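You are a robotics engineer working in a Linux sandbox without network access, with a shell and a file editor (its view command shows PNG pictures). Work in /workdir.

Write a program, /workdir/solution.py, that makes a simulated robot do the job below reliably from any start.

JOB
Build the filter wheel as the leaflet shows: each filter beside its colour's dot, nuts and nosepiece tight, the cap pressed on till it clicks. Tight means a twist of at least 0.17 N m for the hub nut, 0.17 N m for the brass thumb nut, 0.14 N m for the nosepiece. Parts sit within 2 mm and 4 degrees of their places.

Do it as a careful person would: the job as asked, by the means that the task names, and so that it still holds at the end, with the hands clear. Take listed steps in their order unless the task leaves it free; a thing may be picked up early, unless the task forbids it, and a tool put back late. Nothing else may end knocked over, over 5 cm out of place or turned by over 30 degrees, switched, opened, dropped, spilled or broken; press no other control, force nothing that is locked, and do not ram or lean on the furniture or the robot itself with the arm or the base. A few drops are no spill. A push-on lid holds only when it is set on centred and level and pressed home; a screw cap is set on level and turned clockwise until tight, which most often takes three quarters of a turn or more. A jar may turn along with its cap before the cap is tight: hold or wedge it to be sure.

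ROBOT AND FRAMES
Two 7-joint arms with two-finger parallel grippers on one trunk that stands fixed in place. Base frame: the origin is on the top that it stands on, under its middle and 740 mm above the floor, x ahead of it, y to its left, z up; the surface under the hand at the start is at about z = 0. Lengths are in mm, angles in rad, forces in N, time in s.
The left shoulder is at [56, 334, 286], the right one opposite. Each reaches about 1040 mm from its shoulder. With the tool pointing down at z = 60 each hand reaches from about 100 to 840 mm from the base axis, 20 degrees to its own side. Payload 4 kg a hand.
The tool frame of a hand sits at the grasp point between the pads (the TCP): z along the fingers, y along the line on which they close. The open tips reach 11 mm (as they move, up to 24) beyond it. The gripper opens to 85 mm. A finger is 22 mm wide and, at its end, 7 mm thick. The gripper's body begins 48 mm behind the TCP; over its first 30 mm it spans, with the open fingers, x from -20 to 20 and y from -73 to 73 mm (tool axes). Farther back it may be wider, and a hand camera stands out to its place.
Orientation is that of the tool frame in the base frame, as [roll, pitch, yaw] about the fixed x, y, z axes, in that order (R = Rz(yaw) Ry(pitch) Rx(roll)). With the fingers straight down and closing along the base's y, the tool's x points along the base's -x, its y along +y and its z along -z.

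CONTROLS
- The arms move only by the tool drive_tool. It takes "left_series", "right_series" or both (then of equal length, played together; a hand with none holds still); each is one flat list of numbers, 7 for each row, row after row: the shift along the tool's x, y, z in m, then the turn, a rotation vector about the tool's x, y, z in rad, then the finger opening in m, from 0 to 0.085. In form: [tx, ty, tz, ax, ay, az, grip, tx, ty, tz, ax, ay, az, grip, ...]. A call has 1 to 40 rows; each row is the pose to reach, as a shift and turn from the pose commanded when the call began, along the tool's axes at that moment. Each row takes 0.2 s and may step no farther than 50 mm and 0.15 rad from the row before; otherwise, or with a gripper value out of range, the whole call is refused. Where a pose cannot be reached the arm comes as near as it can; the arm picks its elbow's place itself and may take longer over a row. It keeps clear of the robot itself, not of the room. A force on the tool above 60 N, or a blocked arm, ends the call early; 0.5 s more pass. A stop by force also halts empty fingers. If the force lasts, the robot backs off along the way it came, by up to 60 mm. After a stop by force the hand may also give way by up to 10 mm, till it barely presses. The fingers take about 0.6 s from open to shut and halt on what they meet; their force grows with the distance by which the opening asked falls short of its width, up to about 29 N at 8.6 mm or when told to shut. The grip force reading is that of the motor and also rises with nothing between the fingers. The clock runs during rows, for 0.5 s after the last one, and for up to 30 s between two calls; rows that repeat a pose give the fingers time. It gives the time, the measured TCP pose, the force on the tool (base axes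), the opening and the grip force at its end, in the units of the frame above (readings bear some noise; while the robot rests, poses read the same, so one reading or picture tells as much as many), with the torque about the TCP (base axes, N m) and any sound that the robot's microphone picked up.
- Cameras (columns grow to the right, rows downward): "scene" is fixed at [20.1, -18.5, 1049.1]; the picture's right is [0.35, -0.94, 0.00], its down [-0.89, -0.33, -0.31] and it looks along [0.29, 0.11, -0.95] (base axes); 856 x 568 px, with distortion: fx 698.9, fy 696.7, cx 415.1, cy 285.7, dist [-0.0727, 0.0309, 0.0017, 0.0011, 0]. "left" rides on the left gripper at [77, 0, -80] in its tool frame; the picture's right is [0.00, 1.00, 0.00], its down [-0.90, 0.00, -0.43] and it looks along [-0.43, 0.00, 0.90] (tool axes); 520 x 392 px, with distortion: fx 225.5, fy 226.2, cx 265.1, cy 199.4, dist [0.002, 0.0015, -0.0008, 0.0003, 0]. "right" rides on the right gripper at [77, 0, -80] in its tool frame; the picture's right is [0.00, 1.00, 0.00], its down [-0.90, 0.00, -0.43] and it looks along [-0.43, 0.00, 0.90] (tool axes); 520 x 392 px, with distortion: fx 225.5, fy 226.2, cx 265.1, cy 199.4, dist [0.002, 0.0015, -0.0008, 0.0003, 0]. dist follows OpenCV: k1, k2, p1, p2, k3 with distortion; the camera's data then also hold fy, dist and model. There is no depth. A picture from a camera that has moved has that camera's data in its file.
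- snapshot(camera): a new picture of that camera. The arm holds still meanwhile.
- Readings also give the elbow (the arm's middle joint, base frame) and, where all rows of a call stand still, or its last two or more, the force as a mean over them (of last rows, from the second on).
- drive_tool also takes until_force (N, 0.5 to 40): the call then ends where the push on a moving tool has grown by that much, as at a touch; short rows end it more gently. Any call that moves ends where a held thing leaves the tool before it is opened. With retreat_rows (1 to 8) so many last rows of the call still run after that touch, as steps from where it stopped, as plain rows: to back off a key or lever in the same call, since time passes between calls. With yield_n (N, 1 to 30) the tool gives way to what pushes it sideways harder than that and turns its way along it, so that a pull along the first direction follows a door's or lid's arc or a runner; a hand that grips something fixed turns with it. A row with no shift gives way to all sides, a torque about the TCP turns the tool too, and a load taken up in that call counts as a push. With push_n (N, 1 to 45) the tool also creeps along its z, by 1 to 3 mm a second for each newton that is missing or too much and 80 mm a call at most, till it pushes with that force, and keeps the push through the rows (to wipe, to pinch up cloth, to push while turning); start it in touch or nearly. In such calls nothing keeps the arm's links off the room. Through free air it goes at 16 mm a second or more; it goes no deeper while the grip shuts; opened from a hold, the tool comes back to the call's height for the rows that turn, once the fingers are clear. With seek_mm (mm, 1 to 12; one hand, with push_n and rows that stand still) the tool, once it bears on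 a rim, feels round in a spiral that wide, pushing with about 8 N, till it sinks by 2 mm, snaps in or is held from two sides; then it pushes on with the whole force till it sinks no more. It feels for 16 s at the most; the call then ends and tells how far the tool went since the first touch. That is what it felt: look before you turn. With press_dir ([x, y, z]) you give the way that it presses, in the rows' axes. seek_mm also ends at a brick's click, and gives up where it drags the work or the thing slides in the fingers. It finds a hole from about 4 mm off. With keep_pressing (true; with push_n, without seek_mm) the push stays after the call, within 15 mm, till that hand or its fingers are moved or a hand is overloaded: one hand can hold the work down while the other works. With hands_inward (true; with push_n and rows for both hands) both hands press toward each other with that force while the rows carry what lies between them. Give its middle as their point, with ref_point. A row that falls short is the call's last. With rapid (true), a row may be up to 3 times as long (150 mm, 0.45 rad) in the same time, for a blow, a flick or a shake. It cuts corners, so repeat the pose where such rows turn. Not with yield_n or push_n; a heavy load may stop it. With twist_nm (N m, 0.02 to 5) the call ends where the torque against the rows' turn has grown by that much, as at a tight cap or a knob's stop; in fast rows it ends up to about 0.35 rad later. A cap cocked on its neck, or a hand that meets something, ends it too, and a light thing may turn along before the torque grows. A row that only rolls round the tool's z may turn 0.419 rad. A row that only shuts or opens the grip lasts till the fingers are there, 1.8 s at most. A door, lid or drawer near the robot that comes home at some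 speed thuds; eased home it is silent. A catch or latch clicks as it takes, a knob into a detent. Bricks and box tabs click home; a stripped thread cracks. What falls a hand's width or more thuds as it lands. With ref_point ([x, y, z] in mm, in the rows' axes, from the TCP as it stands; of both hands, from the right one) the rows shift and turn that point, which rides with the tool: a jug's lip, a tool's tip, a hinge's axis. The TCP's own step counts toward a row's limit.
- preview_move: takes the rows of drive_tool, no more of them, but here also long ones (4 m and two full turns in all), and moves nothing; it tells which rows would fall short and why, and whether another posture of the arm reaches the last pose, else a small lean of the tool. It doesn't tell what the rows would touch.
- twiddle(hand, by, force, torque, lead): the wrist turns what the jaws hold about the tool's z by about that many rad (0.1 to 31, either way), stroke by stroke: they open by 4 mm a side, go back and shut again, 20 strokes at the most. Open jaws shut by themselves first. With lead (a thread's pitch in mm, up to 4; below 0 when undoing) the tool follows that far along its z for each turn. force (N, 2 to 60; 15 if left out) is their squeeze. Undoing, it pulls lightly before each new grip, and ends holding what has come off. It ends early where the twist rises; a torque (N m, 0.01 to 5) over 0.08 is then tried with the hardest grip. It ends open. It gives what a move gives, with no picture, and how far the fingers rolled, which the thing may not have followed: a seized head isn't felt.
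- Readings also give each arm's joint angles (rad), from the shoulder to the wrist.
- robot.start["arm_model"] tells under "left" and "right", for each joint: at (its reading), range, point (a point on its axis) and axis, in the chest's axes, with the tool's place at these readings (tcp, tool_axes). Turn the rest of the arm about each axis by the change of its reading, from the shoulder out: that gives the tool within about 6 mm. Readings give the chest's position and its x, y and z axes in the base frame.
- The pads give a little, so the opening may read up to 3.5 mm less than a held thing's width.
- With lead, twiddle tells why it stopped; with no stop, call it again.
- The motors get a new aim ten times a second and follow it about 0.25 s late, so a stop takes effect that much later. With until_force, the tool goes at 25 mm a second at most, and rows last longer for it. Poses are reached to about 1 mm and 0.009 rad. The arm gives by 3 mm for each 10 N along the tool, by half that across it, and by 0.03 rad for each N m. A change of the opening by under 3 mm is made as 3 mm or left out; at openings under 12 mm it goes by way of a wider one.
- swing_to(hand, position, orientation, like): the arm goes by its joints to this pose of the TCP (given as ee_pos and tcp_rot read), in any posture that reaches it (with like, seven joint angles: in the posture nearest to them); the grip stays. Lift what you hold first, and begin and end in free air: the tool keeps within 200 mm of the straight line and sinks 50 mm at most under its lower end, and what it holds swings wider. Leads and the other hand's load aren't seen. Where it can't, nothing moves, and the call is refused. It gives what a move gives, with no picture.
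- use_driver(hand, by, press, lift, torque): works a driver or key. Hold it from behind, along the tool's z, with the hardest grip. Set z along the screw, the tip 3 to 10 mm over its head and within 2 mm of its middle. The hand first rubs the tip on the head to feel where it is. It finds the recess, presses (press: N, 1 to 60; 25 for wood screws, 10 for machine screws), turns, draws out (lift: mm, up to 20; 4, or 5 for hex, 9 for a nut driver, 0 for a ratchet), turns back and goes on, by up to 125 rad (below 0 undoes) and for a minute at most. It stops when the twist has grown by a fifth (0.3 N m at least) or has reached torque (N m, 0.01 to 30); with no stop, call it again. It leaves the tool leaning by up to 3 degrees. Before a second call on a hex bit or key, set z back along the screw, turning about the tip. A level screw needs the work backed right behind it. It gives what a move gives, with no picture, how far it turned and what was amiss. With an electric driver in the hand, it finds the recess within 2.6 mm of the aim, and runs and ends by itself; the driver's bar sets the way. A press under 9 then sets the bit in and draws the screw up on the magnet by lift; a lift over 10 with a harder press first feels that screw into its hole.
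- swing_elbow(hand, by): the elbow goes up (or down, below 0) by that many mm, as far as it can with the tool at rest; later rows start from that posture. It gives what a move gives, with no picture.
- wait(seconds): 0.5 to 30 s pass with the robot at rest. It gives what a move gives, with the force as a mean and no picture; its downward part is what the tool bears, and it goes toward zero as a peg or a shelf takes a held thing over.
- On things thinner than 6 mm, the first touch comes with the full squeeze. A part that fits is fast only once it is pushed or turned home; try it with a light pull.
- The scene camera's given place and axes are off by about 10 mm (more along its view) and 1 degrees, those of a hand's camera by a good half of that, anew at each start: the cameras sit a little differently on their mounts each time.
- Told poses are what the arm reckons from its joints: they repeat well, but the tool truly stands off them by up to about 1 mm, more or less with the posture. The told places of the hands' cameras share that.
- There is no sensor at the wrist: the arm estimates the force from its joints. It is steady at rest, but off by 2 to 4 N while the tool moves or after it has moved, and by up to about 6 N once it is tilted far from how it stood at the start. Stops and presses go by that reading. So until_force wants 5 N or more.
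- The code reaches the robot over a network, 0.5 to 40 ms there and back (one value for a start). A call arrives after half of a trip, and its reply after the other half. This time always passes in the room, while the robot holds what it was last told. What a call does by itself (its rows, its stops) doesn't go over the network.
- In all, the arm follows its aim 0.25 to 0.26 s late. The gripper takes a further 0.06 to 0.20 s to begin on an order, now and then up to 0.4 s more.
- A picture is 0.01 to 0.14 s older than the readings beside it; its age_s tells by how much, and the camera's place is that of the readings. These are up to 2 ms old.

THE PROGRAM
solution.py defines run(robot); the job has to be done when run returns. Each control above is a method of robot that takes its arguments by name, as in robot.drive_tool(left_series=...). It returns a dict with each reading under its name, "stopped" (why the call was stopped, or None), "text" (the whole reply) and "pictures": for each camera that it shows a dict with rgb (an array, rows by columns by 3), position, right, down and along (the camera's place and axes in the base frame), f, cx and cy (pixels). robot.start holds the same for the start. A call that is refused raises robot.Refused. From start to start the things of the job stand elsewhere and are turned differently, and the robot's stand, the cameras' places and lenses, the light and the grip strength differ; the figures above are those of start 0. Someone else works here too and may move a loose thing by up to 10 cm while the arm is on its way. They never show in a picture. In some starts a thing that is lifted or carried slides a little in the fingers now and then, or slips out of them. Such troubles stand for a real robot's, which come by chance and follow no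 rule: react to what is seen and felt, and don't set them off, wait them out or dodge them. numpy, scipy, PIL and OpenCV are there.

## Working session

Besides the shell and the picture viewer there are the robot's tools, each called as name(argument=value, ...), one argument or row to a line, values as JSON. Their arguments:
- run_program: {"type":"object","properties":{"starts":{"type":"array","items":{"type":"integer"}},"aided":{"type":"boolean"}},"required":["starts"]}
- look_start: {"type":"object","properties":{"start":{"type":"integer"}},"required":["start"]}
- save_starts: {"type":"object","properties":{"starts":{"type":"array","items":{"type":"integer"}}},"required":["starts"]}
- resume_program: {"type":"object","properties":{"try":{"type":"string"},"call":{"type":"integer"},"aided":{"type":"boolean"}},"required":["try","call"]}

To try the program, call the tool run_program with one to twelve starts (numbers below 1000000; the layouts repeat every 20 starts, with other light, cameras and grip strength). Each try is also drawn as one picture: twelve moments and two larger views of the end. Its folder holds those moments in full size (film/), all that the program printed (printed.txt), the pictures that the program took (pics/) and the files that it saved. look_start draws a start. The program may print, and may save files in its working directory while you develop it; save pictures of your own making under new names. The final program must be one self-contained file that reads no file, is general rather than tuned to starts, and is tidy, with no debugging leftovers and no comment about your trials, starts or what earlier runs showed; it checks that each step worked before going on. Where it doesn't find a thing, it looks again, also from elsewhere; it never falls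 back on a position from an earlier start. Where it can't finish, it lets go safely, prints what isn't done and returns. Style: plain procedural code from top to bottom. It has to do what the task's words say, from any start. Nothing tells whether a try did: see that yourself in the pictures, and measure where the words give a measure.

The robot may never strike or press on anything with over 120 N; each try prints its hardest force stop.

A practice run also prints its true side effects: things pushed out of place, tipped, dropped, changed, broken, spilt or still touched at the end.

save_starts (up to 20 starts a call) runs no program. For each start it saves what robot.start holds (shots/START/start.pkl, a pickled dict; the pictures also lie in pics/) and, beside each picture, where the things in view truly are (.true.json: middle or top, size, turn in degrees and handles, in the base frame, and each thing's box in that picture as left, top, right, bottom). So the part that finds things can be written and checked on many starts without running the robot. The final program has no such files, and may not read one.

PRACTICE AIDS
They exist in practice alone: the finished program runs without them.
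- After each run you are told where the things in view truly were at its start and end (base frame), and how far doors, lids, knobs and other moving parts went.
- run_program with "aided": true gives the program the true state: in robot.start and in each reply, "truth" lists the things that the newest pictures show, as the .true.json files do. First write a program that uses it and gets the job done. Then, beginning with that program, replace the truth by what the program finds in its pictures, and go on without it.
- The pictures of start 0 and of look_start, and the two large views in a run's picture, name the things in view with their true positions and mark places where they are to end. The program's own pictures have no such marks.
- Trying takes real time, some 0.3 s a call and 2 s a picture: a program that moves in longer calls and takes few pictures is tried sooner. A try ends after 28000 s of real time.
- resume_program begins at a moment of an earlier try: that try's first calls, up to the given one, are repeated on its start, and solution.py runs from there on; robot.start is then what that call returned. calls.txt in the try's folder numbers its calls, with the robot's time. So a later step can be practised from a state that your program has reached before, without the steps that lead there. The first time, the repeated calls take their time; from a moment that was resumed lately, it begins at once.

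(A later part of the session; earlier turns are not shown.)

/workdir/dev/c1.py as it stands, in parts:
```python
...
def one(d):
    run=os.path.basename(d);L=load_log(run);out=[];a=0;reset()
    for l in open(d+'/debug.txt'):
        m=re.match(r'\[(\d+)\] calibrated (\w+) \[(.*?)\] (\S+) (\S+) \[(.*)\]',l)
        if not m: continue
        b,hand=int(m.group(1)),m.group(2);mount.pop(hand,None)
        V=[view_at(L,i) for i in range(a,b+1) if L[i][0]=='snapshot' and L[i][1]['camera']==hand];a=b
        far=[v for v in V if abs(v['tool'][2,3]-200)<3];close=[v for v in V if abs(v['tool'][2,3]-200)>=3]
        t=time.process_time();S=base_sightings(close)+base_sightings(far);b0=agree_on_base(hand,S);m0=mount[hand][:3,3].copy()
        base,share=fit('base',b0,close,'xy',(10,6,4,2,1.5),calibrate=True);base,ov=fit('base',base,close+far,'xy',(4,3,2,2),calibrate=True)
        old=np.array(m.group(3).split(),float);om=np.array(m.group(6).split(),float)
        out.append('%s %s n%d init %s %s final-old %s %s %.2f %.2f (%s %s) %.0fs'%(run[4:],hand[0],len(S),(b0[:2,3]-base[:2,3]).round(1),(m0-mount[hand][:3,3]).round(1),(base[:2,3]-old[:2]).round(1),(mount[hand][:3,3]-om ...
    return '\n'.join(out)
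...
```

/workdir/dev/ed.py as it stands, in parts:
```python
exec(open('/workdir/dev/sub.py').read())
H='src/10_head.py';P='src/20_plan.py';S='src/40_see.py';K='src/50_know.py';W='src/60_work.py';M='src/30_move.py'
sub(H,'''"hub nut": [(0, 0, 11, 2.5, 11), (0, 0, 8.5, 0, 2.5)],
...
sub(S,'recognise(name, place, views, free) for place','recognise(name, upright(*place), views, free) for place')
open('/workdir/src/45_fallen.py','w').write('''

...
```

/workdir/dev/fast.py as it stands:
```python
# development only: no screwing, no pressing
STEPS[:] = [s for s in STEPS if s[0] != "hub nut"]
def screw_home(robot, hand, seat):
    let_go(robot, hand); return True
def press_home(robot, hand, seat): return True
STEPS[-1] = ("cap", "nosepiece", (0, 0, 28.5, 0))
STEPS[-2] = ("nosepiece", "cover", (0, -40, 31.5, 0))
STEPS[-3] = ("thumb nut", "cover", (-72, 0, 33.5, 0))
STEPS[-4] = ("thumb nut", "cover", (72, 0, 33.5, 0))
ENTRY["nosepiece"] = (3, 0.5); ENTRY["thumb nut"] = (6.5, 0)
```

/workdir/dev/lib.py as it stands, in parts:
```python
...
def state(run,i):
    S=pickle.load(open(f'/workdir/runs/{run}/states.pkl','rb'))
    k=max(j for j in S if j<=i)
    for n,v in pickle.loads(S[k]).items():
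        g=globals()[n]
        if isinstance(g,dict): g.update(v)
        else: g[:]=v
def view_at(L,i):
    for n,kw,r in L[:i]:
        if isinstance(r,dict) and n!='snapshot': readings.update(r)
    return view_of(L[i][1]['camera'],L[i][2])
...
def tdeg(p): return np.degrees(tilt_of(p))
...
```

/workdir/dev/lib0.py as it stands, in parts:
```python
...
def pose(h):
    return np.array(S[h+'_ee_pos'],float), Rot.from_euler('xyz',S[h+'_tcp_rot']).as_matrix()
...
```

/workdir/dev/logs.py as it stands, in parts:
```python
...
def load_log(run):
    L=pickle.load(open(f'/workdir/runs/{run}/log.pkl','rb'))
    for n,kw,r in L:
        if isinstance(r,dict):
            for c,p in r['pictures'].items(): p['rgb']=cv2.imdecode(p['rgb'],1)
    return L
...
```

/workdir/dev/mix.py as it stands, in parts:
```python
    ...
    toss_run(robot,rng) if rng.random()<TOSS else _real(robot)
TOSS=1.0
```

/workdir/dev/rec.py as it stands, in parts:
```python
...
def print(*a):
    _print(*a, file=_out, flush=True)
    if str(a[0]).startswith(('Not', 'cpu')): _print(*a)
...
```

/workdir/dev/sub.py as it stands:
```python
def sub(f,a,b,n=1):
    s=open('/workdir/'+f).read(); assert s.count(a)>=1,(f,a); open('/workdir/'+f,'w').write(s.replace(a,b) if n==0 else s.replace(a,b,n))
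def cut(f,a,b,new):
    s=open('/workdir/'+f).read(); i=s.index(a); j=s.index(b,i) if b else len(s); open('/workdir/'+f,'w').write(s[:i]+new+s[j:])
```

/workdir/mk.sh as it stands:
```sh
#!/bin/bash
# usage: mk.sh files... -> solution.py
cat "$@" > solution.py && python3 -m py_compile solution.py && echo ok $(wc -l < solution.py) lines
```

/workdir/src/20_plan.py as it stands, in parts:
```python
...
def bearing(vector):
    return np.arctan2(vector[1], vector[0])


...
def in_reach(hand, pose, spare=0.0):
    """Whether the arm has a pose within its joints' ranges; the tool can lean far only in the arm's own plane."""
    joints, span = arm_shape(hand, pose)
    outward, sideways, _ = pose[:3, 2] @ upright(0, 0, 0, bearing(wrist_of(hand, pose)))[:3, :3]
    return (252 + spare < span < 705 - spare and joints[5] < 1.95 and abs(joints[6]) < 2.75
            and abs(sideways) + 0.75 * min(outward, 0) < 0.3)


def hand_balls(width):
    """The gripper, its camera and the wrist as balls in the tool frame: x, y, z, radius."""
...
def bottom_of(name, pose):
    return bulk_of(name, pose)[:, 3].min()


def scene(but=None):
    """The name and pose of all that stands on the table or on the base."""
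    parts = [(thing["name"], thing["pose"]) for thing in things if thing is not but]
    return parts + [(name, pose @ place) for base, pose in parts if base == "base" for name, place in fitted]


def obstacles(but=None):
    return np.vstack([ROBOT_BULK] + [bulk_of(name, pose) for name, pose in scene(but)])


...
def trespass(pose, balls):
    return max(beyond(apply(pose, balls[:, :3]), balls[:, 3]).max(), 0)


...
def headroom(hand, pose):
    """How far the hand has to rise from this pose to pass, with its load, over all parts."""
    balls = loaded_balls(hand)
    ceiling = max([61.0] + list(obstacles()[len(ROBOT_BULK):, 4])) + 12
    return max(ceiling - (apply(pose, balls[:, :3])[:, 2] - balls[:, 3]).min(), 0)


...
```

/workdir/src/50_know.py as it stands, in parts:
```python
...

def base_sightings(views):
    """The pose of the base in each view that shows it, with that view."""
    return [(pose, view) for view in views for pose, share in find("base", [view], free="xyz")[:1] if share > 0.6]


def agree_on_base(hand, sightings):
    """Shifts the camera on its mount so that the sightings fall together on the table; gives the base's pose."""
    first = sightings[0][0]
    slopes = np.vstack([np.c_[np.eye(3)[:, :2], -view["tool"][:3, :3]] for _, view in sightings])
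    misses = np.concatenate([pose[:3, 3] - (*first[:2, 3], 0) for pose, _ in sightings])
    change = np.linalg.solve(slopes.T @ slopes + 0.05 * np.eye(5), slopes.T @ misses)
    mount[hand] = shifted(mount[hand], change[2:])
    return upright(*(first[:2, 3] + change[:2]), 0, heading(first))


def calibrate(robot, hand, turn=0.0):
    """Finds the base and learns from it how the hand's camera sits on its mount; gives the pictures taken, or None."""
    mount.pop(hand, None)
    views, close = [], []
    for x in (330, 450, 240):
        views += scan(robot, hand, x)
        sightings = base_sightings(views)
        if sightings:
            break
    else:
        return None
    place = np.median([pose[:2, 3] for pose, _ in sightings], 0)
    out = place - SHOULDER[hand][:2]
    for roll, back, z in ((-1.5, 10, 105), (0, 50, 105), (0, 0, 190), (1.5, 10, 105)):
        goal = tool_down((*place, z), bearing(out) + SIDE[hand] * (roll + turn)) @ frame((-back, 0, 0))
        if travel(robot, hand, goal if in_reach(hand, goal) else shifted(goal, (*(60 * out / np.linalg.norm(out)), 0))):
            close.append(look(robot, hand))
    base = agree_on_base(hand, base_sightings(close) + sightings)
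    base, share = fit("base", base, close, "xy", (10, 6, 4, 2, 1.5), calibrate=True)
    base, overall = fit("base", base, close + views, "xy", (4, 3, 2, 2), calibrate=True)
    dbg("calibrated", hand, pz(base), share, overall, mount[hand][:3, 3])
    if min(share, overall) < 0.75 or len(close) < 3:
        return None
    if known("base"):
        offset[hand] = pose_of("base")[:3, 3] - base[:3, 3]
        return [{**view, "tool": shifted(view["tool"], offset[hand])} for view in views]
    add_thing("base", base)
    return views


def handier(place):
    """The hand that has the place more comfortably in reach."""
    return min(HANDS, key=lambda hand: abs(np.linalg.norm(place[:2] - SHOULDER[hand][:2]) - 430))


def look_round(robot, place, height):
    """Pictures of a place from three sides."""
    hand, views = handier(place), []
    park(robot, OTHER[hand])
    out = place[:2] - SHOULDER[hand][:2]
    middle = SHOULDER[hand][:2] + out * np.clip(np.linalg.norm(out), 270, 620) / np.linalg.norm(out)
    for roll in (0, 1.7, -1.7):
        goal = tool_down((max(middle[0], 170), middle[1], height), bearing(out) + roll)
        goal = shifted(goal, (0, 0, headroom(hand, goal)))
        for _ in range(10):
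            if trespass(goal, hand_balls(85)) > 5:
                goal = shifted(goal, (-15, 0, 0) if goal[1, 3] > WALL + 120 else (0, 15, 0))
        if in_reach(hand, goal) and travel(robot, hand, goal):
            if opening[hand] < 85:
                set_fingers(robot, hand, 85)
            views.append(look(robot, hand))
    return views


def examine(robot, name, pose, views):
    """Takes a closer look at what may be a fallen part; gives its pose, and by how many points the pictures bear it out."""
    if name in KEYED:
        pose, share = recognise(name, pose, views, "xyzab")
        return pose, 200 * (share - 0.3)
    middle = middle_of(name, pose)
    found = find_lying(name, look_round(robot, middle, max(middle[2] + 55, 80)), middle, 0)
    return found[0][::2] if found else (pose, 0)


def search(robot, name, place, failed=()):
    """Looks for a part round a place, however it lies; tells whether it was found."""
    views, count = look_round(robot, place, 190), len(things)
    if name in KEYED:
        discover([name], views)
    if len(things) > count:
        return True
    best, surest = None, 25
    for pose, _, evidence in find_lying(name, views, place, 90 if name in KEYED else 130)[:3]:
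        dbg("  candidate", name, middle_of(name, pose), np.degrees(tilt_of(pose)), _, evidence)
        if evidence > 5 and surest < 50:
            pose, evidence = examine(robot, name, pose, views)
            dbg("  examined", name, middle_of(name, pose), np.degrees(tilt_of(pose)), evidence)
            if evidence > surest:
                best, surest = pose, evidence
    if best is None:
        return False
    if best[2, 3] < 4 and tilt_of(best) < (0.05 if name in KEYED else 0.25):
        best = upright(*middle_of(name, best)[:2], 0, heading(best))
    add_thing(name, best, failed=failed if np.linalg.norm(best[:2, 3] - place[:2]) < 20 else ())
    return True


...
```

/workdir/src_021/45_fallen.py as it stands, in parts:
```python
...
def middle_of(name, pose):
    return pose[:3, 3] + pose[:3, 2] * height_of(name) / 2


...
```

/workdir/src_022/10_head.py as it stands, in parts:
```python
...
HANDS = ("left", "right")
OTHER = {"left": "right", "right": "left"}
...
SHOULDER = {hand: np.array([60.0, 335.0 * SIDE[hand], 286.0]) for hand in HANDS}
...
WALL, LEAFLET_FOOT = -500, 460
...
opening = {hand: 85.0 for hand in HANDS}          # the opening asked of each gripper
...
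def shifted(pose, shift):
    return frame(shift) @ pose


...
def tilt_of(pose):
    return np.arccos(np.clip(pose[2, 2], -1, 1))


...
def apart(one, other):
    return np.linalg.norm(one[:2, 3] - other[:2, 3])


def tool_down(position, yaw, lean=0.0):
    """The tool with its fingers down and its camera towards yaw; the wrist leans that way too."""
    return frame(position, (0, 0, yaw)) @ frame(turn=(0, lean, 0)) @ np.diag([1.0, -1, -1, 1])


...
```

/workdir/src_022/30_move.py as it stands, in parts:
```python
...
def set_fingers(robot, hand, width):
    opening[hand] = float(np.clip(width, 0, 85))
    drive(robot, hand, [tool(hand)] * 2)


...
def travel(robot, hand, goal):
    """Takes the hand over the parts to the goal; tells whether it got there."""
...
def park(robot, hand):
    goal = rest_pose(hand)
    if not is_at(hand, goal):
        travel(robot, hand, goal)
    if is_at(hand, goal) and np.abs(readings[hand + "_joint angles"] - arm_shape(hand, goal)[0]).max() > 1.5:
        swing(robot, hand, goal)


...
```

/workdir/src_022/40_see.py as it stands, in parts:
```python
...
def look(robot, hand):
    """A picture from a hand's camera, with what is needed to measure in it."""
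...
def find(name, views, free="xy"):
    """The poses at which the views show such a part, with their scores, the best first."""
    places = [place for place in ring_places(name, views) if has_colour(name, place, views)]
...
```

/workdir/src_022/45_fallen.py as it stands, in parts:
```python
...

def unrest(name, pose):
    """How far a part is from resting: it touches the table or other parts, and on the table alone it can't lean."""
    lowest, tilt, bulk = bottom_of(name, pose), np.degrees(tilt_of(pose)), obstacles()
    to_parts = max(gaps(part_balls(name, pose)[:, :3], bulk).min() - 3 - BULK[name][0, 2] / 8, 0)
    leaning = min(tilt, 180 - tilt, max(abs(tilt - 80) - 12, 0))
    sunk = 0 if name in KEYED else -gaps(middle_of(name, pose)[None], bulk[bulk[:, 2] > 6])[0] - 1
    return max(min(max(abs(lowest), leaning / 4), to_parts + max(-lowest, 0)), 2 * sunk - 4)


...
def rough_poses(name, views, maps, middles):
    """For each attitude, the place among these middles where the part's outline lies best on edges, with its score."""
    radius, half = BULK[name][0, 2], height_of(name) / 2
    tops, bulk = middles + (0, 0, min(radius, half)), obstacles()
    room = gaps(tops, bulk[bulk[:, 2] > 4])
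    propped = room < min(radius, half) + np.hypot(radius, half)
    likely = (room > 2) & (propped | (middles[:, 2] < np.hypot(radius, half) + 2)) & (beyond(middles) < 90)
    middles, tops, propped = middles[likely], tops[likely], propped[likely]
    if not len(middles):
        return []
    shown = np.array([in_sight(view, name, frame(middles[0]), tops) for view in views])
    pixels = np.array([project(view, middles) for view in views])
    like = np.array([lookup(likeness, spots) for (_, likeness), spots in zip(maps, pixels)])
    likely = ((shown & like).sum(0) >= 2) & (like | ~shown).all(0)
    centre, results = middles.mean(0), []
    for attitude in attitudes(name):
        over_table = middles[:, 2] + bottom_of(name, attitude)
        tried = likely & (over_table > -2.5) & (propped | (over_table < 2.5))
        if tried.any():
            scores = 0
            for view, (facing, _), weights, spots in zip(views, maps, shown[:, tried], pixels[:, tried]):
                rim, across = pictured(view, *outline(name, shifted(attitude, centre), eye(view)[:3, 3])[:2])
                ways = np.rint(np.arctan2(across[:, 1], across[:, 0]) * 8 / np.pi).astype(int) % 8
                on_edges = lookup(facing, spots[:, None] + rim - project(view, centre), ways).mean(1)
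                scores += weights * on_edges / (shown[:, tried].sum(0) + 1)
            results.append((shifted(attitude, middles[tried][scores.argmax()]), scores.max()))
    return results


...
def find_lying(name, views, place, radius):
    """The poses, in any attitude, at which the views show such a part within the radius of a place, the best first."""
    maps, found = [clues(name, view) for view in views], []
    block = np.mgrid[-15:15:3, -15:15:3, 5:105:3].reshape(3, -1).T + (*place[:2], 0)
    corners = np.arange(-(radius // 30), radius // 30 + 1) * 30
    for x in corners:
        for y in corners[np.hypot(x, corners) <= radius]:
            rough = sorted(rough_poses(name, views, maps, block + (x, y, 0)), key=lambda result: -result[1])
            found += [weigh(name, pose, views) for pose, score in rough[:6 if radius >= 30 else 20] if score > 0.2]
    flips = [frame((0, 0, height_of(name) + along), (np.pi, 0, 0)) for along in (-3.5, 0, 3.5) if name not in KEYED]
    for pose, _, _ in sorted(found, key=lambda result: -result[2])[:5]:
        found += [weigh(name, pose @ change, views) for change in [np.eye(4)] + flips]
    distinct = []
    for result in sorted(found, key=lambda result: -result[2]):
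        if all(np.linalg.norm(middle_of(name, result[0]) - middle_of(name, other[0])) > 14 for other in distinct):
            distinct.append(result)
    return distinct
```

```bash
cd /workdir && cat > /tmp/e.py <<'E'
exec(open('/workdir/dev/sub.py').read())
cut('src/50_know.py','def base_sightings','def agree_on_base','''def base_sightings(views):
    """The views that show the base, each after the pose at which it does: the clearest, and those that agree with it."""
    found = [(share, pose, view) for view in views for pose, share in find("base", [view], free="xyz")[:1]]
    found.sort(key=lambda result: -result[0])
    return [(pose, view) for share, pose, view in found
            if share > max(found[0][0] - 0.2, 0.6) and np.linalg.norm(pose[:3, 3] - found[0][1][:3, 3]) < 60]


''')
sub('src/50_know.py','''    place = np.median([pose[:2, 3] for pose, _ in sightings], 0)
''','''    place = sightings[0][0][:2, 3]
''')
sub('src/50_know.py','''agree_on_base(hand, base_sightings(close) + sightings)''','''agree_on_base(hand, base_sightings(close) or sightings)''')
sub('dev/c1.py','S=base_sightings(close)+base_sightings(far)','F=base_sightings(far);S=base_sightings(close) or F')
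sub('dev/c1.py',"n%d init","far %s n%d init")
sub('dev/c1.py',"hand[0],len(S)","hand[0],[round(apart(p,base)) for p,_ in F],len(S)")
E
python3 /tmp/e.py;  python3 dev/c1.py 018 019 02 | cut -c1-150
```

```text
start52 l far [9] n4 init [0.3 0.4] [-0.1  2.5  0.3] final-old [-0. -0.] [0. 0. 0.] 0.97 0.96 (0.97 0.96) 5s
start52 r far [6] n4 init [-0.2  0.3] [-1.1  3.1 -0.4] final-old [-0. -0.] [0. 0. 0.] 0.98 0.98 (0.98 0.98) 4s
start53 l far [3, 5, 4] n4 init [-0.1  0. ] [1.1 0.2 0.8] final-old [-0.  0.] [ 0. -0.  0.] 0.99 0.98 (0.99 0.98) 5s
start53 r far [9] n4 init [-0.1 -0.2] [-0.8  2.  -0.1] final-old [-0. -0.] [-0. -0.  0.] 0.97 0.97 (0.97 0.97) 4s
start54 l far [8] n4 init [ 0.1 -0.2] [ 0.5 -0.1  0.2] final-old [0. 0.] [ 0. -0. -0.] 0.97 0.97 (0.97 0.97) 7s
start54 r far [7, 6, 7] n4 init [ 0.  -0.1] [-0.2  2.4 -0.1] final-old [0. 0.] [-0.  0. -0.] 0.96 0.96 (0.96 0.96) 4s
start55 l far [3, 3] n3 init [-0. -0.] [-0.6  0.3 -0.5] final-old [-0. -0.] [-0.  0. -0.] 0.90 0.93 (0.9 0.93) 4s
start55 r far [6] n3 init [0.1 0. ] [ 1.1 -2.6  0.5] final-old [-0. -0.] [-0.  0.  0.] 0.93 0.95 (0.93 0.95) 3s
start56 l far [7, 6] n3 init [-0.   0.2] [ 2.7 -1.   0.9] final-old [-0.  0.] [ 0. -0.  0.] 0.95 0.97 (0.95 0.97) 5s
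start56 r far [5, 5] n4 init [-0.3 -0.1] [0.8 2.4 0.3] final-old [ 0. -0.] [0. 0. 0.] 0.96 0.97 (0.96 0.97) 4s
start57 l far [5] n4 init [ 0.2 -0. ] [-0.4  0.7 -0.1] final-old [0. 0.] [-0.  0. -0.] 0.98 0.99 (0.98 0.99) 5s
start57 r far [5, 6] n4 init [0.4 0.2] [-1.3 -2.1 -0.1] final-old [ 0. -0.] [ 0. -0.  0.] 0.95 0.96 (0.95 0.96) 4s
start58 l far [5, 5] n4 init [ 0.  -0.3] [-2.4 -0.  -1.1] final-old [-0. -0.] [-0. -0. -0.] 0.95 0.96 (0.95 0.96) 4s
start58 r far [7, 6] n4 init [0.1 0.2] [ 0.2  1.8 -0. ] final-old [0. 0.] [-0. -0. -0.] 0.97 0.98 (0.97 0.98) 4s
start59 l far [4, 5] n4 init [ 0.3 -0.3] [-2.9 -1.1 -1.3] final-old [-0.  0.] [-0. -0.  0.] 0.97 0.98 (0.97 0.98) 5s
start59 r far [1, 2] n4 init [0.1 0. ] [ 0.3 -1.2 -0.1] final-old [-0. -0.] [ 0.  0. -0.] 0.96 0.97 (0.96 0.97) 4s
start60 l far [3, 3] n4 init [0.3 0.1] [-2.3  1.3 -1.2] final-old [0. 0.] [ 0.  0. -0.] 0.97 0.98 (0.97 0.98) 5s
start60 r far [3, 1] n4 init [-0.1 -0. ] [0.5 2.5 0.2] final-old [-0. -0.] [0. 0. 0.] 0.98 0.98 (0.98 0.98) 4s
start61 l far [9] n4 init [ 0.4 -0. ] [-1.   2.8 -0.2] final-old [ 0. -0.] [-0. -0. -0.] 0.99 0.99 (0.99 0.99) 5s
start61 r far [6, 7] n4 init [0.1 0.1] [0.4 0.9 0.2] final-old [0. 0.] [0. 0. 0.] 0.99 1.00 (0.99 1.0) 5s
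start62 l far [8, 7] n4 init [ 0.1 -0.1] [ 1.3 -1.1  0.3] final-old [0. 0.] [ 0.  0. -0.] 0.91 0.94 (0.91 0.94) 5s
start62 r far [7, 6] n4 init [-0.   0.3] [-2.3 -0.2 -0.9] final-old [0. 0.] [-0.  0. -0.] 0.95 0.96 (0.94 0.96) 4s
start63 l far [3, 3] n4 init [-0.1  0.1] [2.4 0.2 1.1] final-old [0. 0.] [ 0. -0. -0.] 0.96 0.98 (0.96 0.98) 5s
start63 r far [2, 2] n4 init [0.1 0.1] [-0.3 -0.3 -0.3] final-old [-0. -0.] [ 0. -0. -0.] 0.99 0.99 (0.99 0.99) 4s
start64 l far [3] n4 init [0.  0.1] [ 0.8 -0.3  0.6] final-old [-0.  0.] [ 0.  0. -0.] 0.99 0.98 (0.99 0.98) 4s
start64 r far [10, 7, 13] n4 init [-0.2  0. ] [0.9 4.2 0.4] final-old [0. 0.] [-0. -0. -0.] 0.97 0.97 (0.97 0.97) 4s
start65 l far [6] n4 init [-0.1 -0.3] [ 0.4 -1.8  0.2] final-old [-0. -0.] [-0. -0.  0.] 0.97 0.98 (0.97 0.98) 5s
start65 r far [8, 6] n4 init [-0.   0.3] [-1.2 -0.4 -0.5] final-old [-0.  0.] [ 0. -0.  0.] 0.99 0.99 (0.99 0.99) 4s
start66 l far [6, 3] n2 init [-0.3  0.2] [-1.7  2.1 -1. ] final-old [-0. -0.] [-0.  0. -0.] 0.93 0.95 (0.93 0.95) 5s
start66 r far [6, 7] n4 init [ 0.2 -0.1] [ 1.9 -1.5  0.5] final-old [-0. -0.] [ 0.  0. -0.] 0.95 0.96 (0.95 0.96) 4s
start67 l far [10, 9] n4 init [0.1 0.1] [-0.9 -0.7 -0. ] final-old [ 0. -0.] [ 0. -0. -0.] 0.99 0.99 (0.99 0.99) 5s
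start67 r far [3, 3] n4 init [-0.1 -0.1] [ 0.8 -0.9  0.3] final-old [ 0. -0.] [ 0. -0. -0.] 0.98 0.98 (0.98 0.98) 4s
start68 l far [3, 2, 3] n4 init [-0.   0.1] [0.7 0.3 0.6] final-old [-0.  0.] [ 0.  0. -0.] 0.94 0.95 (0.94 0.96) 4s
start68 r far [6] n3 init [-0.1  0.2] [-0.1  0.7 -0.1] final-old [-0.  0.] [-0.  0. -0.] 0.93 0.95 (0.93 0.95) 3s
start69 l far [4, 4] n4 init [0.3 0. ] [-2.1  0.4 -0.8] final-old [-0.  0.] [-0.  0.  0.] 0.99 0.99 (0.99 0.99) 5s
start69 r far [0, 3] n4 init [ 0.1 -0.1] [-0.9 -0.3 -0.3] final-old [-0. -0.] [ 0. -0.  0.] 0.99 0.99 (0.99 0.99) 5s
start70 l far [5, 5] n4 init [0.2 0.1] [0.4 1.1 0.2] final-old [-0.  0.] [ 0. -0. -0.] 0.97 0.98 (0.97 0.98) 5s
start70 r far [4, 4] n4 init [0.1 0.1] [-1.4  0.2 -1. ] final-old [-0. -0.] [ 0.  0. -0.] 0.95 0.97 (0.95 0.97) 4s
start71 l far [6, 6, 5] n4 init [-0.   0.1] [2. 1. 1.] final-old [0. 0.] [ 0.  0. -0.] 0.95 0.96 (0.95 0.96) 6s
start71 r far [13] n4 init [-0.3  0.3] [ 1.   1.9 -0. ] final-old [-0. -0.] [-0.  0.  0.] 0.97 0.97 (0.97 0.97) 4s
start72 l far [6, 7] n4 init [-0.  0.] [1.6 0.2 0.7] final-old [-0. -0.] [-0.  0. -0.] 0.99 0.97 (0.99 0.97) 5s
start72 r far [6] n4 init [ 0.2 -0.3] [ 2.  -1.3  0.7] final-old [-0.  0.] [0. 0. 0.] 0.97 0.97 (0.97 0.97) 4s
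start73 l far [10, 10] n4 init [ 0.2 -0.1] [-1.  -0.2 -0.4] final-old [-0.  0.] [-0. -0. -0.] 0.99 0.98 (0.99 0.98) 4s
start73 r far [5] n4 init [-0.1  0. ] [-0.5  0.8 -0.1] final-old [-0. -0.] [0. 0. 0.] 0.98 0.98 (0.98 0.98) 3s
start74 l far [4] n4 init [ 0.3 -0. ] [-0.9  1.7 -0.4] final-old [-0. -0.] [-0. -0. -0.] 0.97 0.97 (0.97 0.97) 6s
start74 r far [1, 1, 2] n4 init [-0.  0.] [1.3 0.9 0.3] final-old [0. 0.] [-0. -0.  0.] 0.97 0.97 (0.97 0.97) 4s
start75 l far [5, 5] n3 init [-0.  -0.1] [ 0.2  0.6 -0.1] final-old [0. 0.] [-0. -0.  0.] 0.91 0.94 (0.91 0.94) 4s
start75 r far [4] n4 init [ 0.1 -0.1] [-1.  -1.8 -0.3] final-old [-0.  0.] [-0. -0.  0.] 0.94 0.95 (0.94 0.95) 4s
start65 l far [6] n4 init [-0.2 -0.2] [ 0.4 -1.3  0.1] final-old [ 0. -0.] [ 0. -0. -0.] 0.98 0.98 (0.98 0.98) 5s
start65 r far [8, 7] n4 init [-0.   0.3] [-1.4 -0.5 -0.7] final-old [-0.  0.] [ 0. -0.  0.] 0.99 0.99 (0.99 0.99) 4s
start68 l far [3, 3, 3] n4 init [-0.   0.1] [ 0.6 -0.2  0.5] final-old [0. 0.] [ 0.  0. -0.] 0.94 0.95 (0.94 0.95) 5s
start68 r far [6] n3 init [-0.   0.1] [-0.7  1.5 -0.3] final-old [ 0. -0.] [-0.  0. -0.] 0.93 0.94 (0.93 0.94) 3s
start71 l far [6, 6, 5] n4 init [-0.   0.2] [1.7 0.9 0.9] final-old [ 0. -0.] [0. 0. 0.] 0.95 0.96 (0.95 0.96) 6s
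start71 r far [13] n4 init [-0.3  0.3] [ 1.   2.2 -0. ] final-old [-0.  0.] [-0.  0.  0.] 0.97 0.98 (0.97 0.98) 4s
start76 l far [7, 7] n3 init [0.1 0. ] [0.7 0.2 0.1] final-old [-0. -0.] [-0. -0.  0.] 0.97 0.98 (0.97 0.98) 5s
start76 r far [4, 3] n4 init [-0.1  0.2] [ 0.3  0.4 -0.2] final-old [-0.  0.] [ 0. -0.  0.] 0.96 0.97 (0.96 0.97) 4s
start77 l far [6] n4 init [ 0.3 -0.1] [-0.2  2.2 -0. ] final-old [0. 0.] [-0.  0. -0.] 0.97 0.98 (0.97 0.98) 5s
start77 r far [5, 4] n4 init [-0.1  0.1] [1.3 1.  0.9] final-old [ 0. -0.] [-0. -0. -0.] 0.96 0.96 (0.96 0.96) 4s
start78 l far [4, 4] n3 init [-0.  -0.1] [-0.1  1.   0.3] final-old [0. 0.] [0. 0. 0.] 0.93 0.95 (0.93 0.95) 5s
start78 r far [4, 5] n4 init [0.1 0. ] [0.7 0.3 0.2] final-old [ 0. -0.] [-0.  0.  0.] 0.95 0.97 (0.95 0.97) 4s
start79 l far [7, 6] n4 init [ 0.1 -0.1] [-1.  -1.1 -0.5] final-old [0. 0.] [0. 0. 0.] 0.98 0.98 (0.98 0.98) 5s
start79 r far [1, 1] n4 init [ 0.1 -0.1] [1.5 0.2 0.6] final-old [0. 0.] [0. 0. 0.] 0.97 0.97 (0.97 0.97) 4s
start80 l far [2, 3] n4 init [-0.3 -0.1] [ 2.1 -1.9  0.9] final-old [0. 0.] [0. 0. 0.] 0.96 0.97 (0.96 0.97) 5s
start80 r far [8, 6] n4 init [-0.1  0.2] [-1.2  2.  -0.4] final-old [-0.  0.] [-0. -0.  0.] 0.97 0.97 (0.97 0.97) 4s
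start81 l far [2, 3] n4 init [ 0.1 -0.1] [-0.2  0.7 -0.2] final-old [-0. -0.] [ 0. -0. -0.] 0.99 0.99 (0.99 0.99) 5s
start81 r far [14, 14] n4 init [-0.   0.4] [1.1 0.2 0.3] final-old [0. 0.] [-0.  0. -0.] 0.98 0.99 (0.98 0.99) 5s
start82 l far [5, 6] n3 init [-0.1 -0.1] [ 0.  -0.7  0. ] final-old [-0. -0.] [ 0. -0. -0.] 0.96 0.97 (0.96 0.97) 5s
start82 r far [4, 5] n4 init [-0.1 -0. ] [-0.7 -0.2 -0.2] final-old [-0. -0.] [-0.  0. -0.] 0.94 0.96 (0.94 0.95) 4s
start83 l far [4, 4] n4 init [ 0.  -0.1] [0.9 0.4 0.7] final-old [0. 0.] [-0.  0. -0.] 0.91 0.92 (0.91 0.92) 5s
start83 r far [1, 3] n4 init [-0.1  0.1] [-0.3  0.6  0.2] final-old [ 0. -0.] [ 0. -0.  0.] 0.97 0.98 (0.97 0.97) 4s
start84 l far [4] n4 init [-0.1 -0.1] [ 2.3 -0.7  0.8] final-old [-0. -0.] [ 0.  0. -0.] 0.98 0.98 (0.98 0.98) 5s
start84 r far [4, 6, 3] n4 init [ 0.1 -0. ] [ 0.2 -0.1  0. ] final-old [0. 0.] [-0.  0.  0.] 0.99 0.99 (0.99 0.99) 4s
start85 l far [15] n4 init [0.3 0.2] [-0.   1.   0.1] final-old [-17.6  -6.9] [ 0.5 17.7  0.1] 0.98 0.99 (0.61 0.49) 4s
start85 r far [4] n4 init [-0.1  0.1] [ 1.3 -0.5  0.4] final-old [-0.  0.] [ 0.  0. -0.] 0.98 0.99 (0.98 0.99) 4s
start86 l far [6, 6] n3 init [-0.   0.1] [-1.8  1.9 -0.7] final-old [ 0. -0.] [-0.  0. -0.] 0.95 0.96 (0.95 0.96) 5s
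start86 r far [8, 9] n4 init [-0. -0.] [-1.1  1.  -0.6] final-old [-0. -0.] [ 0.  0. -0.] 0.96 0.97 (0.96 0.97) 4s
start87 l far [9, 9] n4 init [-0.1  0. ] [0.6 1.6 0.7] final-old [-0.  0.] [ 0. -0. -0.] 0.97 0.98 (0.97 0.98) 5s
start87 r far [7, 7] n4 init [-0.2  0.1] [-0.4  1.1 -0.1] final-old [ 0. -0.] [-0.  0.  0.] 0.98 0.98 (0.98 0.98) 4s
start88 l far [6, 5, 6] n3 init [-0. -0.] [ 0.8 -1.4  0.8] final-old [-0. -0.] [ 0. -0.  0.] 0.96 0.97 (0.96 0.97) 4s
start88 r far [8] n3 init [0.1 0.2] [-0.8  0.  -0.7] final-old [ 0. -0.] [-0. -0.  0.] 0.95 0.96 (0.95 0.96) 3s
start89 l far [9, 10] n4 init [0.2 0.3] [1.8 1.6 1.1] final-old [-0.  0.] [0. 0. 0.] 0.99 0.99 (0.99 0.99) 4s
start89 r far [3, 3] n4 init [0.  0.1] [-0.3 -0.3 -0.3] final-old [0. 0.] [0. 0. 0.] 0.99 0.99 (0.99 0.99) 4s
```

```bash
cd /workdir && cat > /tmp/e.py <<'E'
exec(open('/workdir/dev/sub.py').read())
sub('src/45_fallen.py','''def unrest(name, pose):
    """How far a part is from resting: it touches the table or other parts, and on the table alone it can't lean."""
    lowest, tilt, bulk = bottom_of(name, pose), np.degrees(tilt_of(pose)), obstacles()
''','''def leaning(pose):
    """How far a part is from lying on a face or on its side, in degrees."""
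    tilt = np.degrees(tilt_of(pose))
    return min(tilt, 180 - tilt, max(abs(tilt - 80) - 12, 0))


def unrest(name, pose):
    """How far a part is from resting: it touches the table or other parts, and on the table alone it can't lean."""
    lowest, bulk = bottom_of(name, pose), obstacles()
''')
sub('src/45_fallen.py','''    leaning = min(tilt, 180 - tilt, max(abs(tilt - 80) - 12, 0))
    sunk''','''    sunk''')
sub('src/45_fallen.py','leaning / 4','leaning(pose) / 4')
sub('src/45_fallen.py','''(propped | (over_table < 2.5))''','''(propped | (over_table < 2.5) & (leaning(attitude) < 8))''')
sub('src/45_fallen.py','''    distinct = []
    for result in sorted(found, key=lambda result: -result[2]):
        if all(np.linalg.norm(middle_of(name, result[0]) - middle_of(name, other[0])) > 14 for other in distinct):
            distinct.append(result)
''','''    distinct, taken = [], [pose for other, pose in scene() if other == name]
    for result in sorted(found, key=lambda result: -result[2]):
        if all(np.linalg.norm(middle_of(name, result[0]) - middle_of(name, pose)) > 14 for pose in taken):
            distinct.append(result)
            taken.append(result[0])
''')
cut('src/50_know.py','def handier(place)','def examine(','''def look_round(robot, place, height):
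    """Pictures of a place from three sides, by the hand that has it more comfortably in reach, else by the other too."""
    views = []
    for hand in sorted(HANDS, key=lambda hand: abs(np.linalg.norm(place[:2] - SHOULDER[hand][:2]) - 360)):
        park(robot, OTHER[hand])
        out = place[:2] - SHOULDER[hand][:2]
        middle = SHOULDER[hand][:2] + out * np.clip(np.linalg.norm(out), 270, 620) / np.linalg.norm(out)
        for roll in (0, 1.7, -1.7):
            goal = tool_down((max(middle[0], 170), middle[1], height), bearing(out) + roll)
            goal = shifted(goal, (0, 0, headroom(hand, goal)))
            for _ in range(10):
                if trespass(goal, hand_balls(85)) > 5:
                    goal = shifted(goal, (-15, 0, 0) if goal[1, 3] > WALL + 120 else (0, 15, 0))
            if in_reach(hand, goal) and travel(robot, hand, goal):
                if opening[hand] < 85:
                    set_fingers(robot, hand, 85)
                views.append(look(robot, hand))
        if len(views) >= 2:
            break
    return views


''')
sub('src/50_know.py','if evidence > 5 and surest < 50:','if evidence > -20 and surest < 50:')
E
python3 /tmp/e.py; cat dev/f1.py; echo; cat dev/f3.py
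```

```text
exec(open('/workdir/dev/lib.py').read())
ims=[];only=sys.argv[2:];exec(os.environ.get('X',''));OUT=os.environ.get('O','a')
for run,name,far,close,place,c,tilt in tossed(sys.argv[1]):
    if only and not any(o in name for o in only): continue
    t0=time.time();F=[];t1=time.time();C=find_lying(name,close,c+(1.5,-1,0),10);t2=time.time()
    def d(r): return '%5.1f t%3d s%.2f e%3d'%(np.linalg.norm(middle_of(name,r[0])-c),tdeg(r[0]),r[1],r[2]) if r else ' '*22
    other=None;alt=None
    bad=not C or abs(tdeg(C[0][0])-tilt)>12 or np.linalg.norm(middle_of(name,C[0][0])-c)>3
    print(run[5:],'%-9s t%3d d%3d'%(name[:9],tilt,np.linalg.norm((c-place)[:2])),len(far),len(close),'|',d(F and F[0]),'|',d(other)[11:],'||',d(C and C[0]),'|',d(alt)[6:],'%.0fs'%(t1-t0),'BAD'*bool(bad))
    if bad: ims+=[show(v,name,C[0][0] if C else None,c) for v in (close+close+close)[:3]]
if ims: montage(ims[:24],6,'v/%s.png'%OUT)

exec(open('/workdir/dev/lib.py').read())
def cases(kind):
    if kind=='021':
        for run,name,far,close,place,c,tilt in tossed('021'):
            if 20<tilt<160: yield run,name,far,place,c,tilt
    else:
        for s in samples('018'):
            V,place,t=setup(s)
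            if t is not None:
                forget(things[-1]);yield s[0][4:],s[4],V[-3:],place[:3,3],np.array(t['centre']),t['tilt']
ims=[]
for k,(run,name,V,place,c,tilt) in enumerate(cases(sys.argv[1])):
    if k%int(sys.argv[2])!=int(sys.argv[3]): continue
    t0=time.time();F=find_lying(name,V,place,120);t1=time.time()
    def d(r): return '%5.1f t%3d s%.2f e%3d'%(np.linalg.norm(middle_of(name,r[0])-c),tdeg(r[0]),r[1],r[2]) if r else ' '*22
    rank=next((i for i,r in enumerate(F) if np.linalg.norm(middle_of(name,r[0])-c)<9),None)
    other=next((r for i,r in enumerate(F) if i!=rank),None)
    print(run[5:],'%-9s t%3d z%3d d%3d'%(name[:9],tilt,c[2],np.linalg.norm((c-place)[:2])),len(V),'| rank',rank,d(rank is not None and F[rank]),'|',d(other),'%.0fs'%(t1-t0),flush=True)
    if rank!=0 or abs(tdeg(F[0][0])-tilt)>12: ims+=[show(v,name,F[rank][0] if rank is not None else None,c,90 if name in KEYED else 30) for v in (V+V+V)[:3]]
if ims: montage(ims[:30],6,'v/%s.png'%os.environ.get('O','a'))
```

```bash
cd /workdir && cat > /tmp/a.py <<'E'
exec(open('/workdir/dev/lib.py').read())
run='022_start86';L=load_log(run)
state(run,191)
V=[view_at(L,i) for i in range(191,200) if L[i][0]=='snapshot']
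for r in find_lying('hub nut',V,np.array([288.,276,0]),130)[:3]: print(middle_of('hub nut',r[0]),tdeg(r[0]),r[1:])
E
python3 /tmp/a.py; sed -i 's/^TOSS=1.0/TOSS=0.0/' dev/mix.py; ./mk.sh src/[1-6]*.py dev/rec.py dev/fast.py dev/mix.py
```

```text
[292.3  278.83  11.01] 91.0314198956889 (0.5146712817190482, 36.392353259909655)
[230.29 208.07   7.99] 156.39533252979854 (0.4990857097142342, 14.610399551994956)
[239.56 210.67  19.31] 115.69614555663593 (0.37865199277895956, 6.1601784474763095)
ok 1824 lines
```

run_program(
  starts=[90,91,92,93,94,95],
  aided=true,
)

```text
start 90: the program ran to its end; ended at 1025 s after 546 calls; force stops 0; side effects: none; picture: runs/023_start90/film.png
truly, at the start (base frame, mm): drive base middle [273.0, -24.0, 31.0], turned -173.0 degrees; filter carousel middle [450.0, 178.0, 9.0], turned -98.0 degrees; red filter middle [131.0, 177.0, 8.0], turned 74.0 degrees; orange filter middle [397.0, 10.0, 8.0], turned -77.0 degrees; yellow filter middle [375.0, 311.0, 8.0], turned -77.0 degrees; green filter middle [290.0, 165.0, 8.0], turned 25.0 degrees; blue filter middle [92.0, 224.0, 8.0], turned -179.0 degrees; purple filter middle [352.0, 160.0, 8.0], turned 60.0 degrees; black keeper plate middle [246.0, -229.0, 7.0], turned 36.0 degrees; red wheel cover middle [454.0, -178.0, 24.0], turned -95.0 degrees; hub nut middle [268.0, -385.0, 6.0], turned 1.0 degrees; brass thumb nut middle [192.0, -382.0, 6.0], turned -43.0 degrees; brass thumb nut middle [318.0, -345.0, 6.0], turned -63.0 degrees; nosepiece middle [468.0, 390.0, 20.0], turned 15.0 degrees; yellow dust cap middle [481.0, -330.0, 7.0], turned 66.0 degrees; filter wheel leaflet middle [659.0, 0.0, 133.0], turned -90.0 degrees
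truly, at the end (base frame, mm): drive base middle [282.0, -10.0, 31.0], turned 177.0 degrees; black keeper plate middle [282.0, -10.0, 45.0], turned 176.0 degrees; red wheel cover middle [282.0, -11.0, 42.0], turned 177.0 degrees; hub nut middle [268.0, -385.0, 6.0], turned 1.0 degrees; brass thumb nut middle [354.0, -14.0, 58.0], turned 88.0 degrees; brass thumb nut middle [210.0, -7.0, 58.0], turned -13.0 degrees; nosepiece middle [284.0, 29.0, 69.0], turned -110.0 degrees; yellow dust cap middle [481.0, -330.0, 7.0], turned 66.0 degrees
Not done: nosepiece, cap
cpu 163.8

start 91: the program ran to its end; ended at 1105 s after 560 calls; force stops 0; side effects: none; picture: runs/023_start91/film.png
truly, at the start (base frame, mm): drive base middle [223.0, 115.0, 31.0], turned 164.0 degrees; filter carousel middle [486.0, 530.0, 9.0], turned 7.0 degrees; red filter middle [451.0, 336.0, 8.0], turned -11.0 degrees; orange filter middle [458.0, 215.0, 8.0], turned 31.0 degrees; yellow filter middle [258.0, 327.0, 8.0], turned -135.0 degrees; green filter middle [261.0, 264.0, 8.0], turned -115.0 degrees; blue filter middle [318.0, 318.0, 8.0], turned -8.0 degrees; purple filter middle [520.0, 301.0, 8.0], turned 21.0 degrees; black keeper plate middle [308.0, -82.0, 7.0], turned -119.0 degrees; red wheel cover middle [471.0, 44.0, 24.0], turned 93.0 degrees; hub nut middle [126.0, -172.0, 6.0], turned -174.0 degrees; brass thumb nut middle [287.0, -252.0, 6.0], turned -166.0 degrees; brass thumb nut middle [424.0, -332.0, 6.0], turned -86.0 degrees; nosepiece middle [570.0, 388.0, 20.0], turned 131.0 degrees; yellow dust cap middle [450.0, -161.0, 7.0], turned 99.0 degrees; filter wheel leaflet middle [659.0, 100.0, 133.0], turned -90.0 degrees
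truly, at the end (base frame, mm): drive base middle [223.0, 115.0, 31.0], turned 164.0 degrees; red wheel cover middle [222.0, 115.0, 42.0], turned 164.0 degrees; hub nut middle [126.0, -172.0, 6.0], turned -174.0 degrees; brass thumb nut middle [292.0, 95.0, 58.0], turned -66.0 degrees; brass thumb nut middle [153.0, 135.0, 58.0], turned -12.0 degrees; nosepiece middle [233.0, 153.0, 69.0], turned 26.0 degrees; yellow dust cap middle [233.0, 153.0, 87.0], turned 142.0 degrees
cpu 225.0

start 92: the program ran to its end; ended at 1337 s after 692 calls; force stops 0; side effects: none; picture: runs/023_start92/film.png
truly, at the start (base frame, mm): drive base middle [252.0, 10.0, 31.0], turned 64.0 degrees; filter carousel middle [460.0, 200.0, 9.0], turned -87.0 degrees; red filter middle [117.0, 133.0, 8.0], turned -9.0 degrees; orange filter middle [440.0, 59.0, 8.0], turned -28.0 degrees; yellow filter middle [469.0, 299.0, 8.0], turned 122.0 degrees; green filter middle [245.0, 180.0, 8.0], turned 71.0 degrees; blue filter middle [344.0, 327.0, 8.0], turned -85.0 degrees; purple filter middle [354.0, 147.0, 8.0], turned 68.0 degrees; black keeper plate middle [217.0, -201.0, 7.0], turned -142.0 degrees; red wheel cover middle [453.0, -211.0, 24.0], turned 87.0 degrees; hub nut middle [268.0, -348.0, 6.0], turned 13.0 degrees; brass thumb nut middle [381.0, -333.0, 6.0], turned -66.0 degrees; brass thumb nut middle [279.0, -409.0, 6.0], turned -101.0 degrees; nosepiece middle [386.0, 410.0, 20.0], turned 7.0 degrees; yellow dust cap middle [363.0, -441.0, 7.0], turned -66.0 degrees; filter wheel leaflet middle [655.0, -18.0, 133.0], turned -90.0 degrees
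truly, at the end (base frame, mm): drive base middle [253.0, 10.0, 31.0], turned 64.0 degrees; red filter middle [288.0, -8.0, 29.0], turned -19.0 degrees; black keeper plate middle [253.0, 9.0, 45.0], turned 64.0 degrees; red wheel cover middle [252.0, 9.0, 42.0], turned 63.0 degrees; hub nut middle [268.0, -348.0, 6.0], turned 13.0 degrees; brass thumb nut middle [285.0, 74.0, 58.0], turned -8.0 degrees; brass thumb nut middle [221.0, -55.0, 58.0], turned -8.0 degrees; nosepiece middle [288.0, -9.0, 69.0], turned -50.0 degrees; yellow dust cap middle [288.0, -9.0, 87.0], turned -47.0 degrees
cpu 283.9

start 93: the program ran to its end; ended at 1180 s after 617 calls; force stops 0; side effects: none; picture: runs/023_start93/film.png
truly, at the start (base frame, mm): drive base middle [337.0, 84.0, 31.0], turned -84.0 degrees; filter carousel middle [411.0, 313.0, 9.0], turned -70.0 degrees; red filter middle [160.0, 238.0, 8.0], turned 57.0 degrees; orange filter middle [210.0, 167.0, 8.0], turned -96.0 degrees; yellow filter middle [229.0, 425.0, 8.0], turned -133.0 degrees; green filter middle [299.0, 231.0, 8.0], turned -52.0 degrees; blue filter middle [165.0, 323.0, 8.0], turned 108.0 degrees; purple filter middle [274.0, 317.0, 8.0], turned -116.0 degrees; black keeper plate middle [165.0, 20.0, 7.0], turned 175.0 degrees; red wheel cover middle [392.0, -115.0, 24.0], turned -82.0 degrees; hub nut middle [238.0, -156.0, 6.0], turned -116.0 degrees; brass thumb nut middle [353.0, -235.0, 6.0], turned -116.0 degrees; brass thumb nut middle [460.0, -319.0, 6.0], turned 135.0 degrees; nosepiece middle [510.0, 429.0, 20.0], turned -70.0 degrees; yellow dust cap middle [451.0, -246.0, 7.0], turned -17.0 degrees; filter wheel leaflet middle [600.0, 34.0, 133.0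], turned -89.0 degrees
truly, at the end (base frame, mm): drive base middle [337.0, 84.0, 31.0], turned -84.0 degrees; red filter middle [297.0, 80.0, 29.0], turned 40.0 degrees; black keeper plate middle [337.0, 84.0, 45.0], turned -83.0 degrees; red wheel cover middle [338.0, 84.0, 42.0], turned -83.0 degrees; hub nut middle [238.0, -156.0, 6.0], turned -116.0 degrees; brass thumb nut middle [345.0, 13.0, 58.0], turned -81.0 degrees; brass thumb nut middle [329.0, 156.0, 58.0], turned -159.0 degrees; nosepiece middle [298.0, 79.0, 69.0], turned -15.0 degrees; yellow dust cap middle [298.0, 79.0, 87.0], turned 19.0 degrees
cpu 263.8

start 94: the program ran to its end; ended at 682 s after 409 calls; force stops 0; side effects: none; picture: runs/023_start94/film.png
truly, at the start (base frame, mm): drive base middle [272.0, -86.0, 31.0], turned 47.0 degrees; filter carousel middle [444.0, 155.0, 9.0], turned -86.0 degrees; red filter middle [309.0, 116.0, 8.0], turned 167.0 degrees; orange filter middle [260.0, 110.0, 8.0], turned -14.0 degrees; yellow filter middle [402.0, 407.0, 8.0], turned 4.0 degrees; green filter middle [185.0, 200.0, 8.0], turned -39.0 degrees; blue filter middle [361.0, 296.0, 8.0], turned 47.0 degrees; purple filter middle [247.0, 166.0, 8.0], turned 104.0 degrees; black keeper plate middle [414.0, -477.0, 7.0], turned 177.0 degrees; red wheel cover middle [462.0, -220.0, 24.0], turned -93.0 degrees; hub nut middle [272.0, -239.0, 6.0], turned -117.0 degrees; brass thumb nut middle [313.0, -291.0, 6.0], turned 75.0 degrees; brass thumb nut middle [215.0, -417.0, 6.0], turned -154.0 degrees; nosepiece middle [567.0, 337.0, 20.0], turned 136.0 degrees; yellow dust cap middle [475.0, -370.0, 7.0], turned -99.0 degrees; filter wheel leaflet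 middle [654.0, 15.0, 133.0], turned -89.0 degrees
truly, at the end (base frame, mm): drive base middle [272.0, -86.0, 31.0], turned 47.0 degrees; red wheel cover middle [272.0, -85.0, 42.0], turned 47.0 degrees; hub nut middle [272.0, -239.0, 6.0], turned -117.0 degrees; brass thumb nut middle [321.0, -33.0, 58.0], turned 122.0 degrees; brass thumb nut middle [223.0, -138.0, 58.0], turned -41.0 degrees; nosepiece middle [302.0, -112.0, 69.0], turned 33.0 degrees; yellow dust cap middle [302.0, -112.0, 87.0], turned -8.0 degrees
cpu 84.9

start 95: the program ran to its end; ended at 841 s after 501 calls; force stops 0; side effects: none; picture: runs/023_start95/film.png
truly, at the start (base frame, mm): drive base middle [398.0, 25.0, 31.0], turned -176.0 degrees; filter carousel middle [413.0, 244.0, 9.0], turned -66.0 degrees; red filter middle [138.0, 241.0, 8.0], turned 170.0 degrees; orange filter middle [305.0, 174.0, 8.0], turned -91.0 degrees; yellow filter middle [283.0, 363.0, 8.0], turned -37.0 degrees; green filter middle [251.0, 56.0, 8.0], turned 112.0 degrees; blue filter middle [283.0, 421.0, 8.0], turned -79.0 degrees; purple filter middle [207.0, 253.0, 8.0], turned -85.0 degrees; black keeper plate middle [138.0, 35.0, 7.0], turned 151.0 degrees; red wheel cover middle [405.0, -206.0, 24.0], turned -82.0 degrees; hub nut middle [66.0, -242.0, 6.0], turned -124.0 degrees; brass thumb nut middle [220.0, -163.0, 6.0], turned -56.0 degrees; brass thumb nut middle [295.0, -408.0, 6.0], turned -152.0 degrees; nosepiece middle [429.0, 396.0, 20.0], turned -56.0 degrees; yellow dust cap middle [388.0, -384.0, 7.0], turned 1.0 degrees; filter wheel leaflet middle [603.0, 58.0, 133.0], turned -89.0 degrees
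truly, at the end (base frame, mm): drive base middle [398.0, 26.0, 31.0], turned -176.0 degrees; red filter middle [395.0, 66.0, 29.0], turned -141.0 degrees; black keeper plate middle [398.0, 26.0, 45.0], turned -176.0 degrees; red wheel cover middle [398.0, 26.0, 42.0], turned -176.0 degrees; hub nut middle [66.0, -242.0, 6.0], turned -124.0 degrees; brass thumb nut middle [326.0, 20.0, 58.0], turned -40.0 degrees; brass thumb nut middle [470.0, 31.0, 58.0], turned -131.0 degrees; nosepiece middle [395.0, 66.0, 69.0], turned -144.0 degrees; yellow dust cap middle [396.0, 66.0, 87.0], turned 65.0 degrees
cpu 98.1
```

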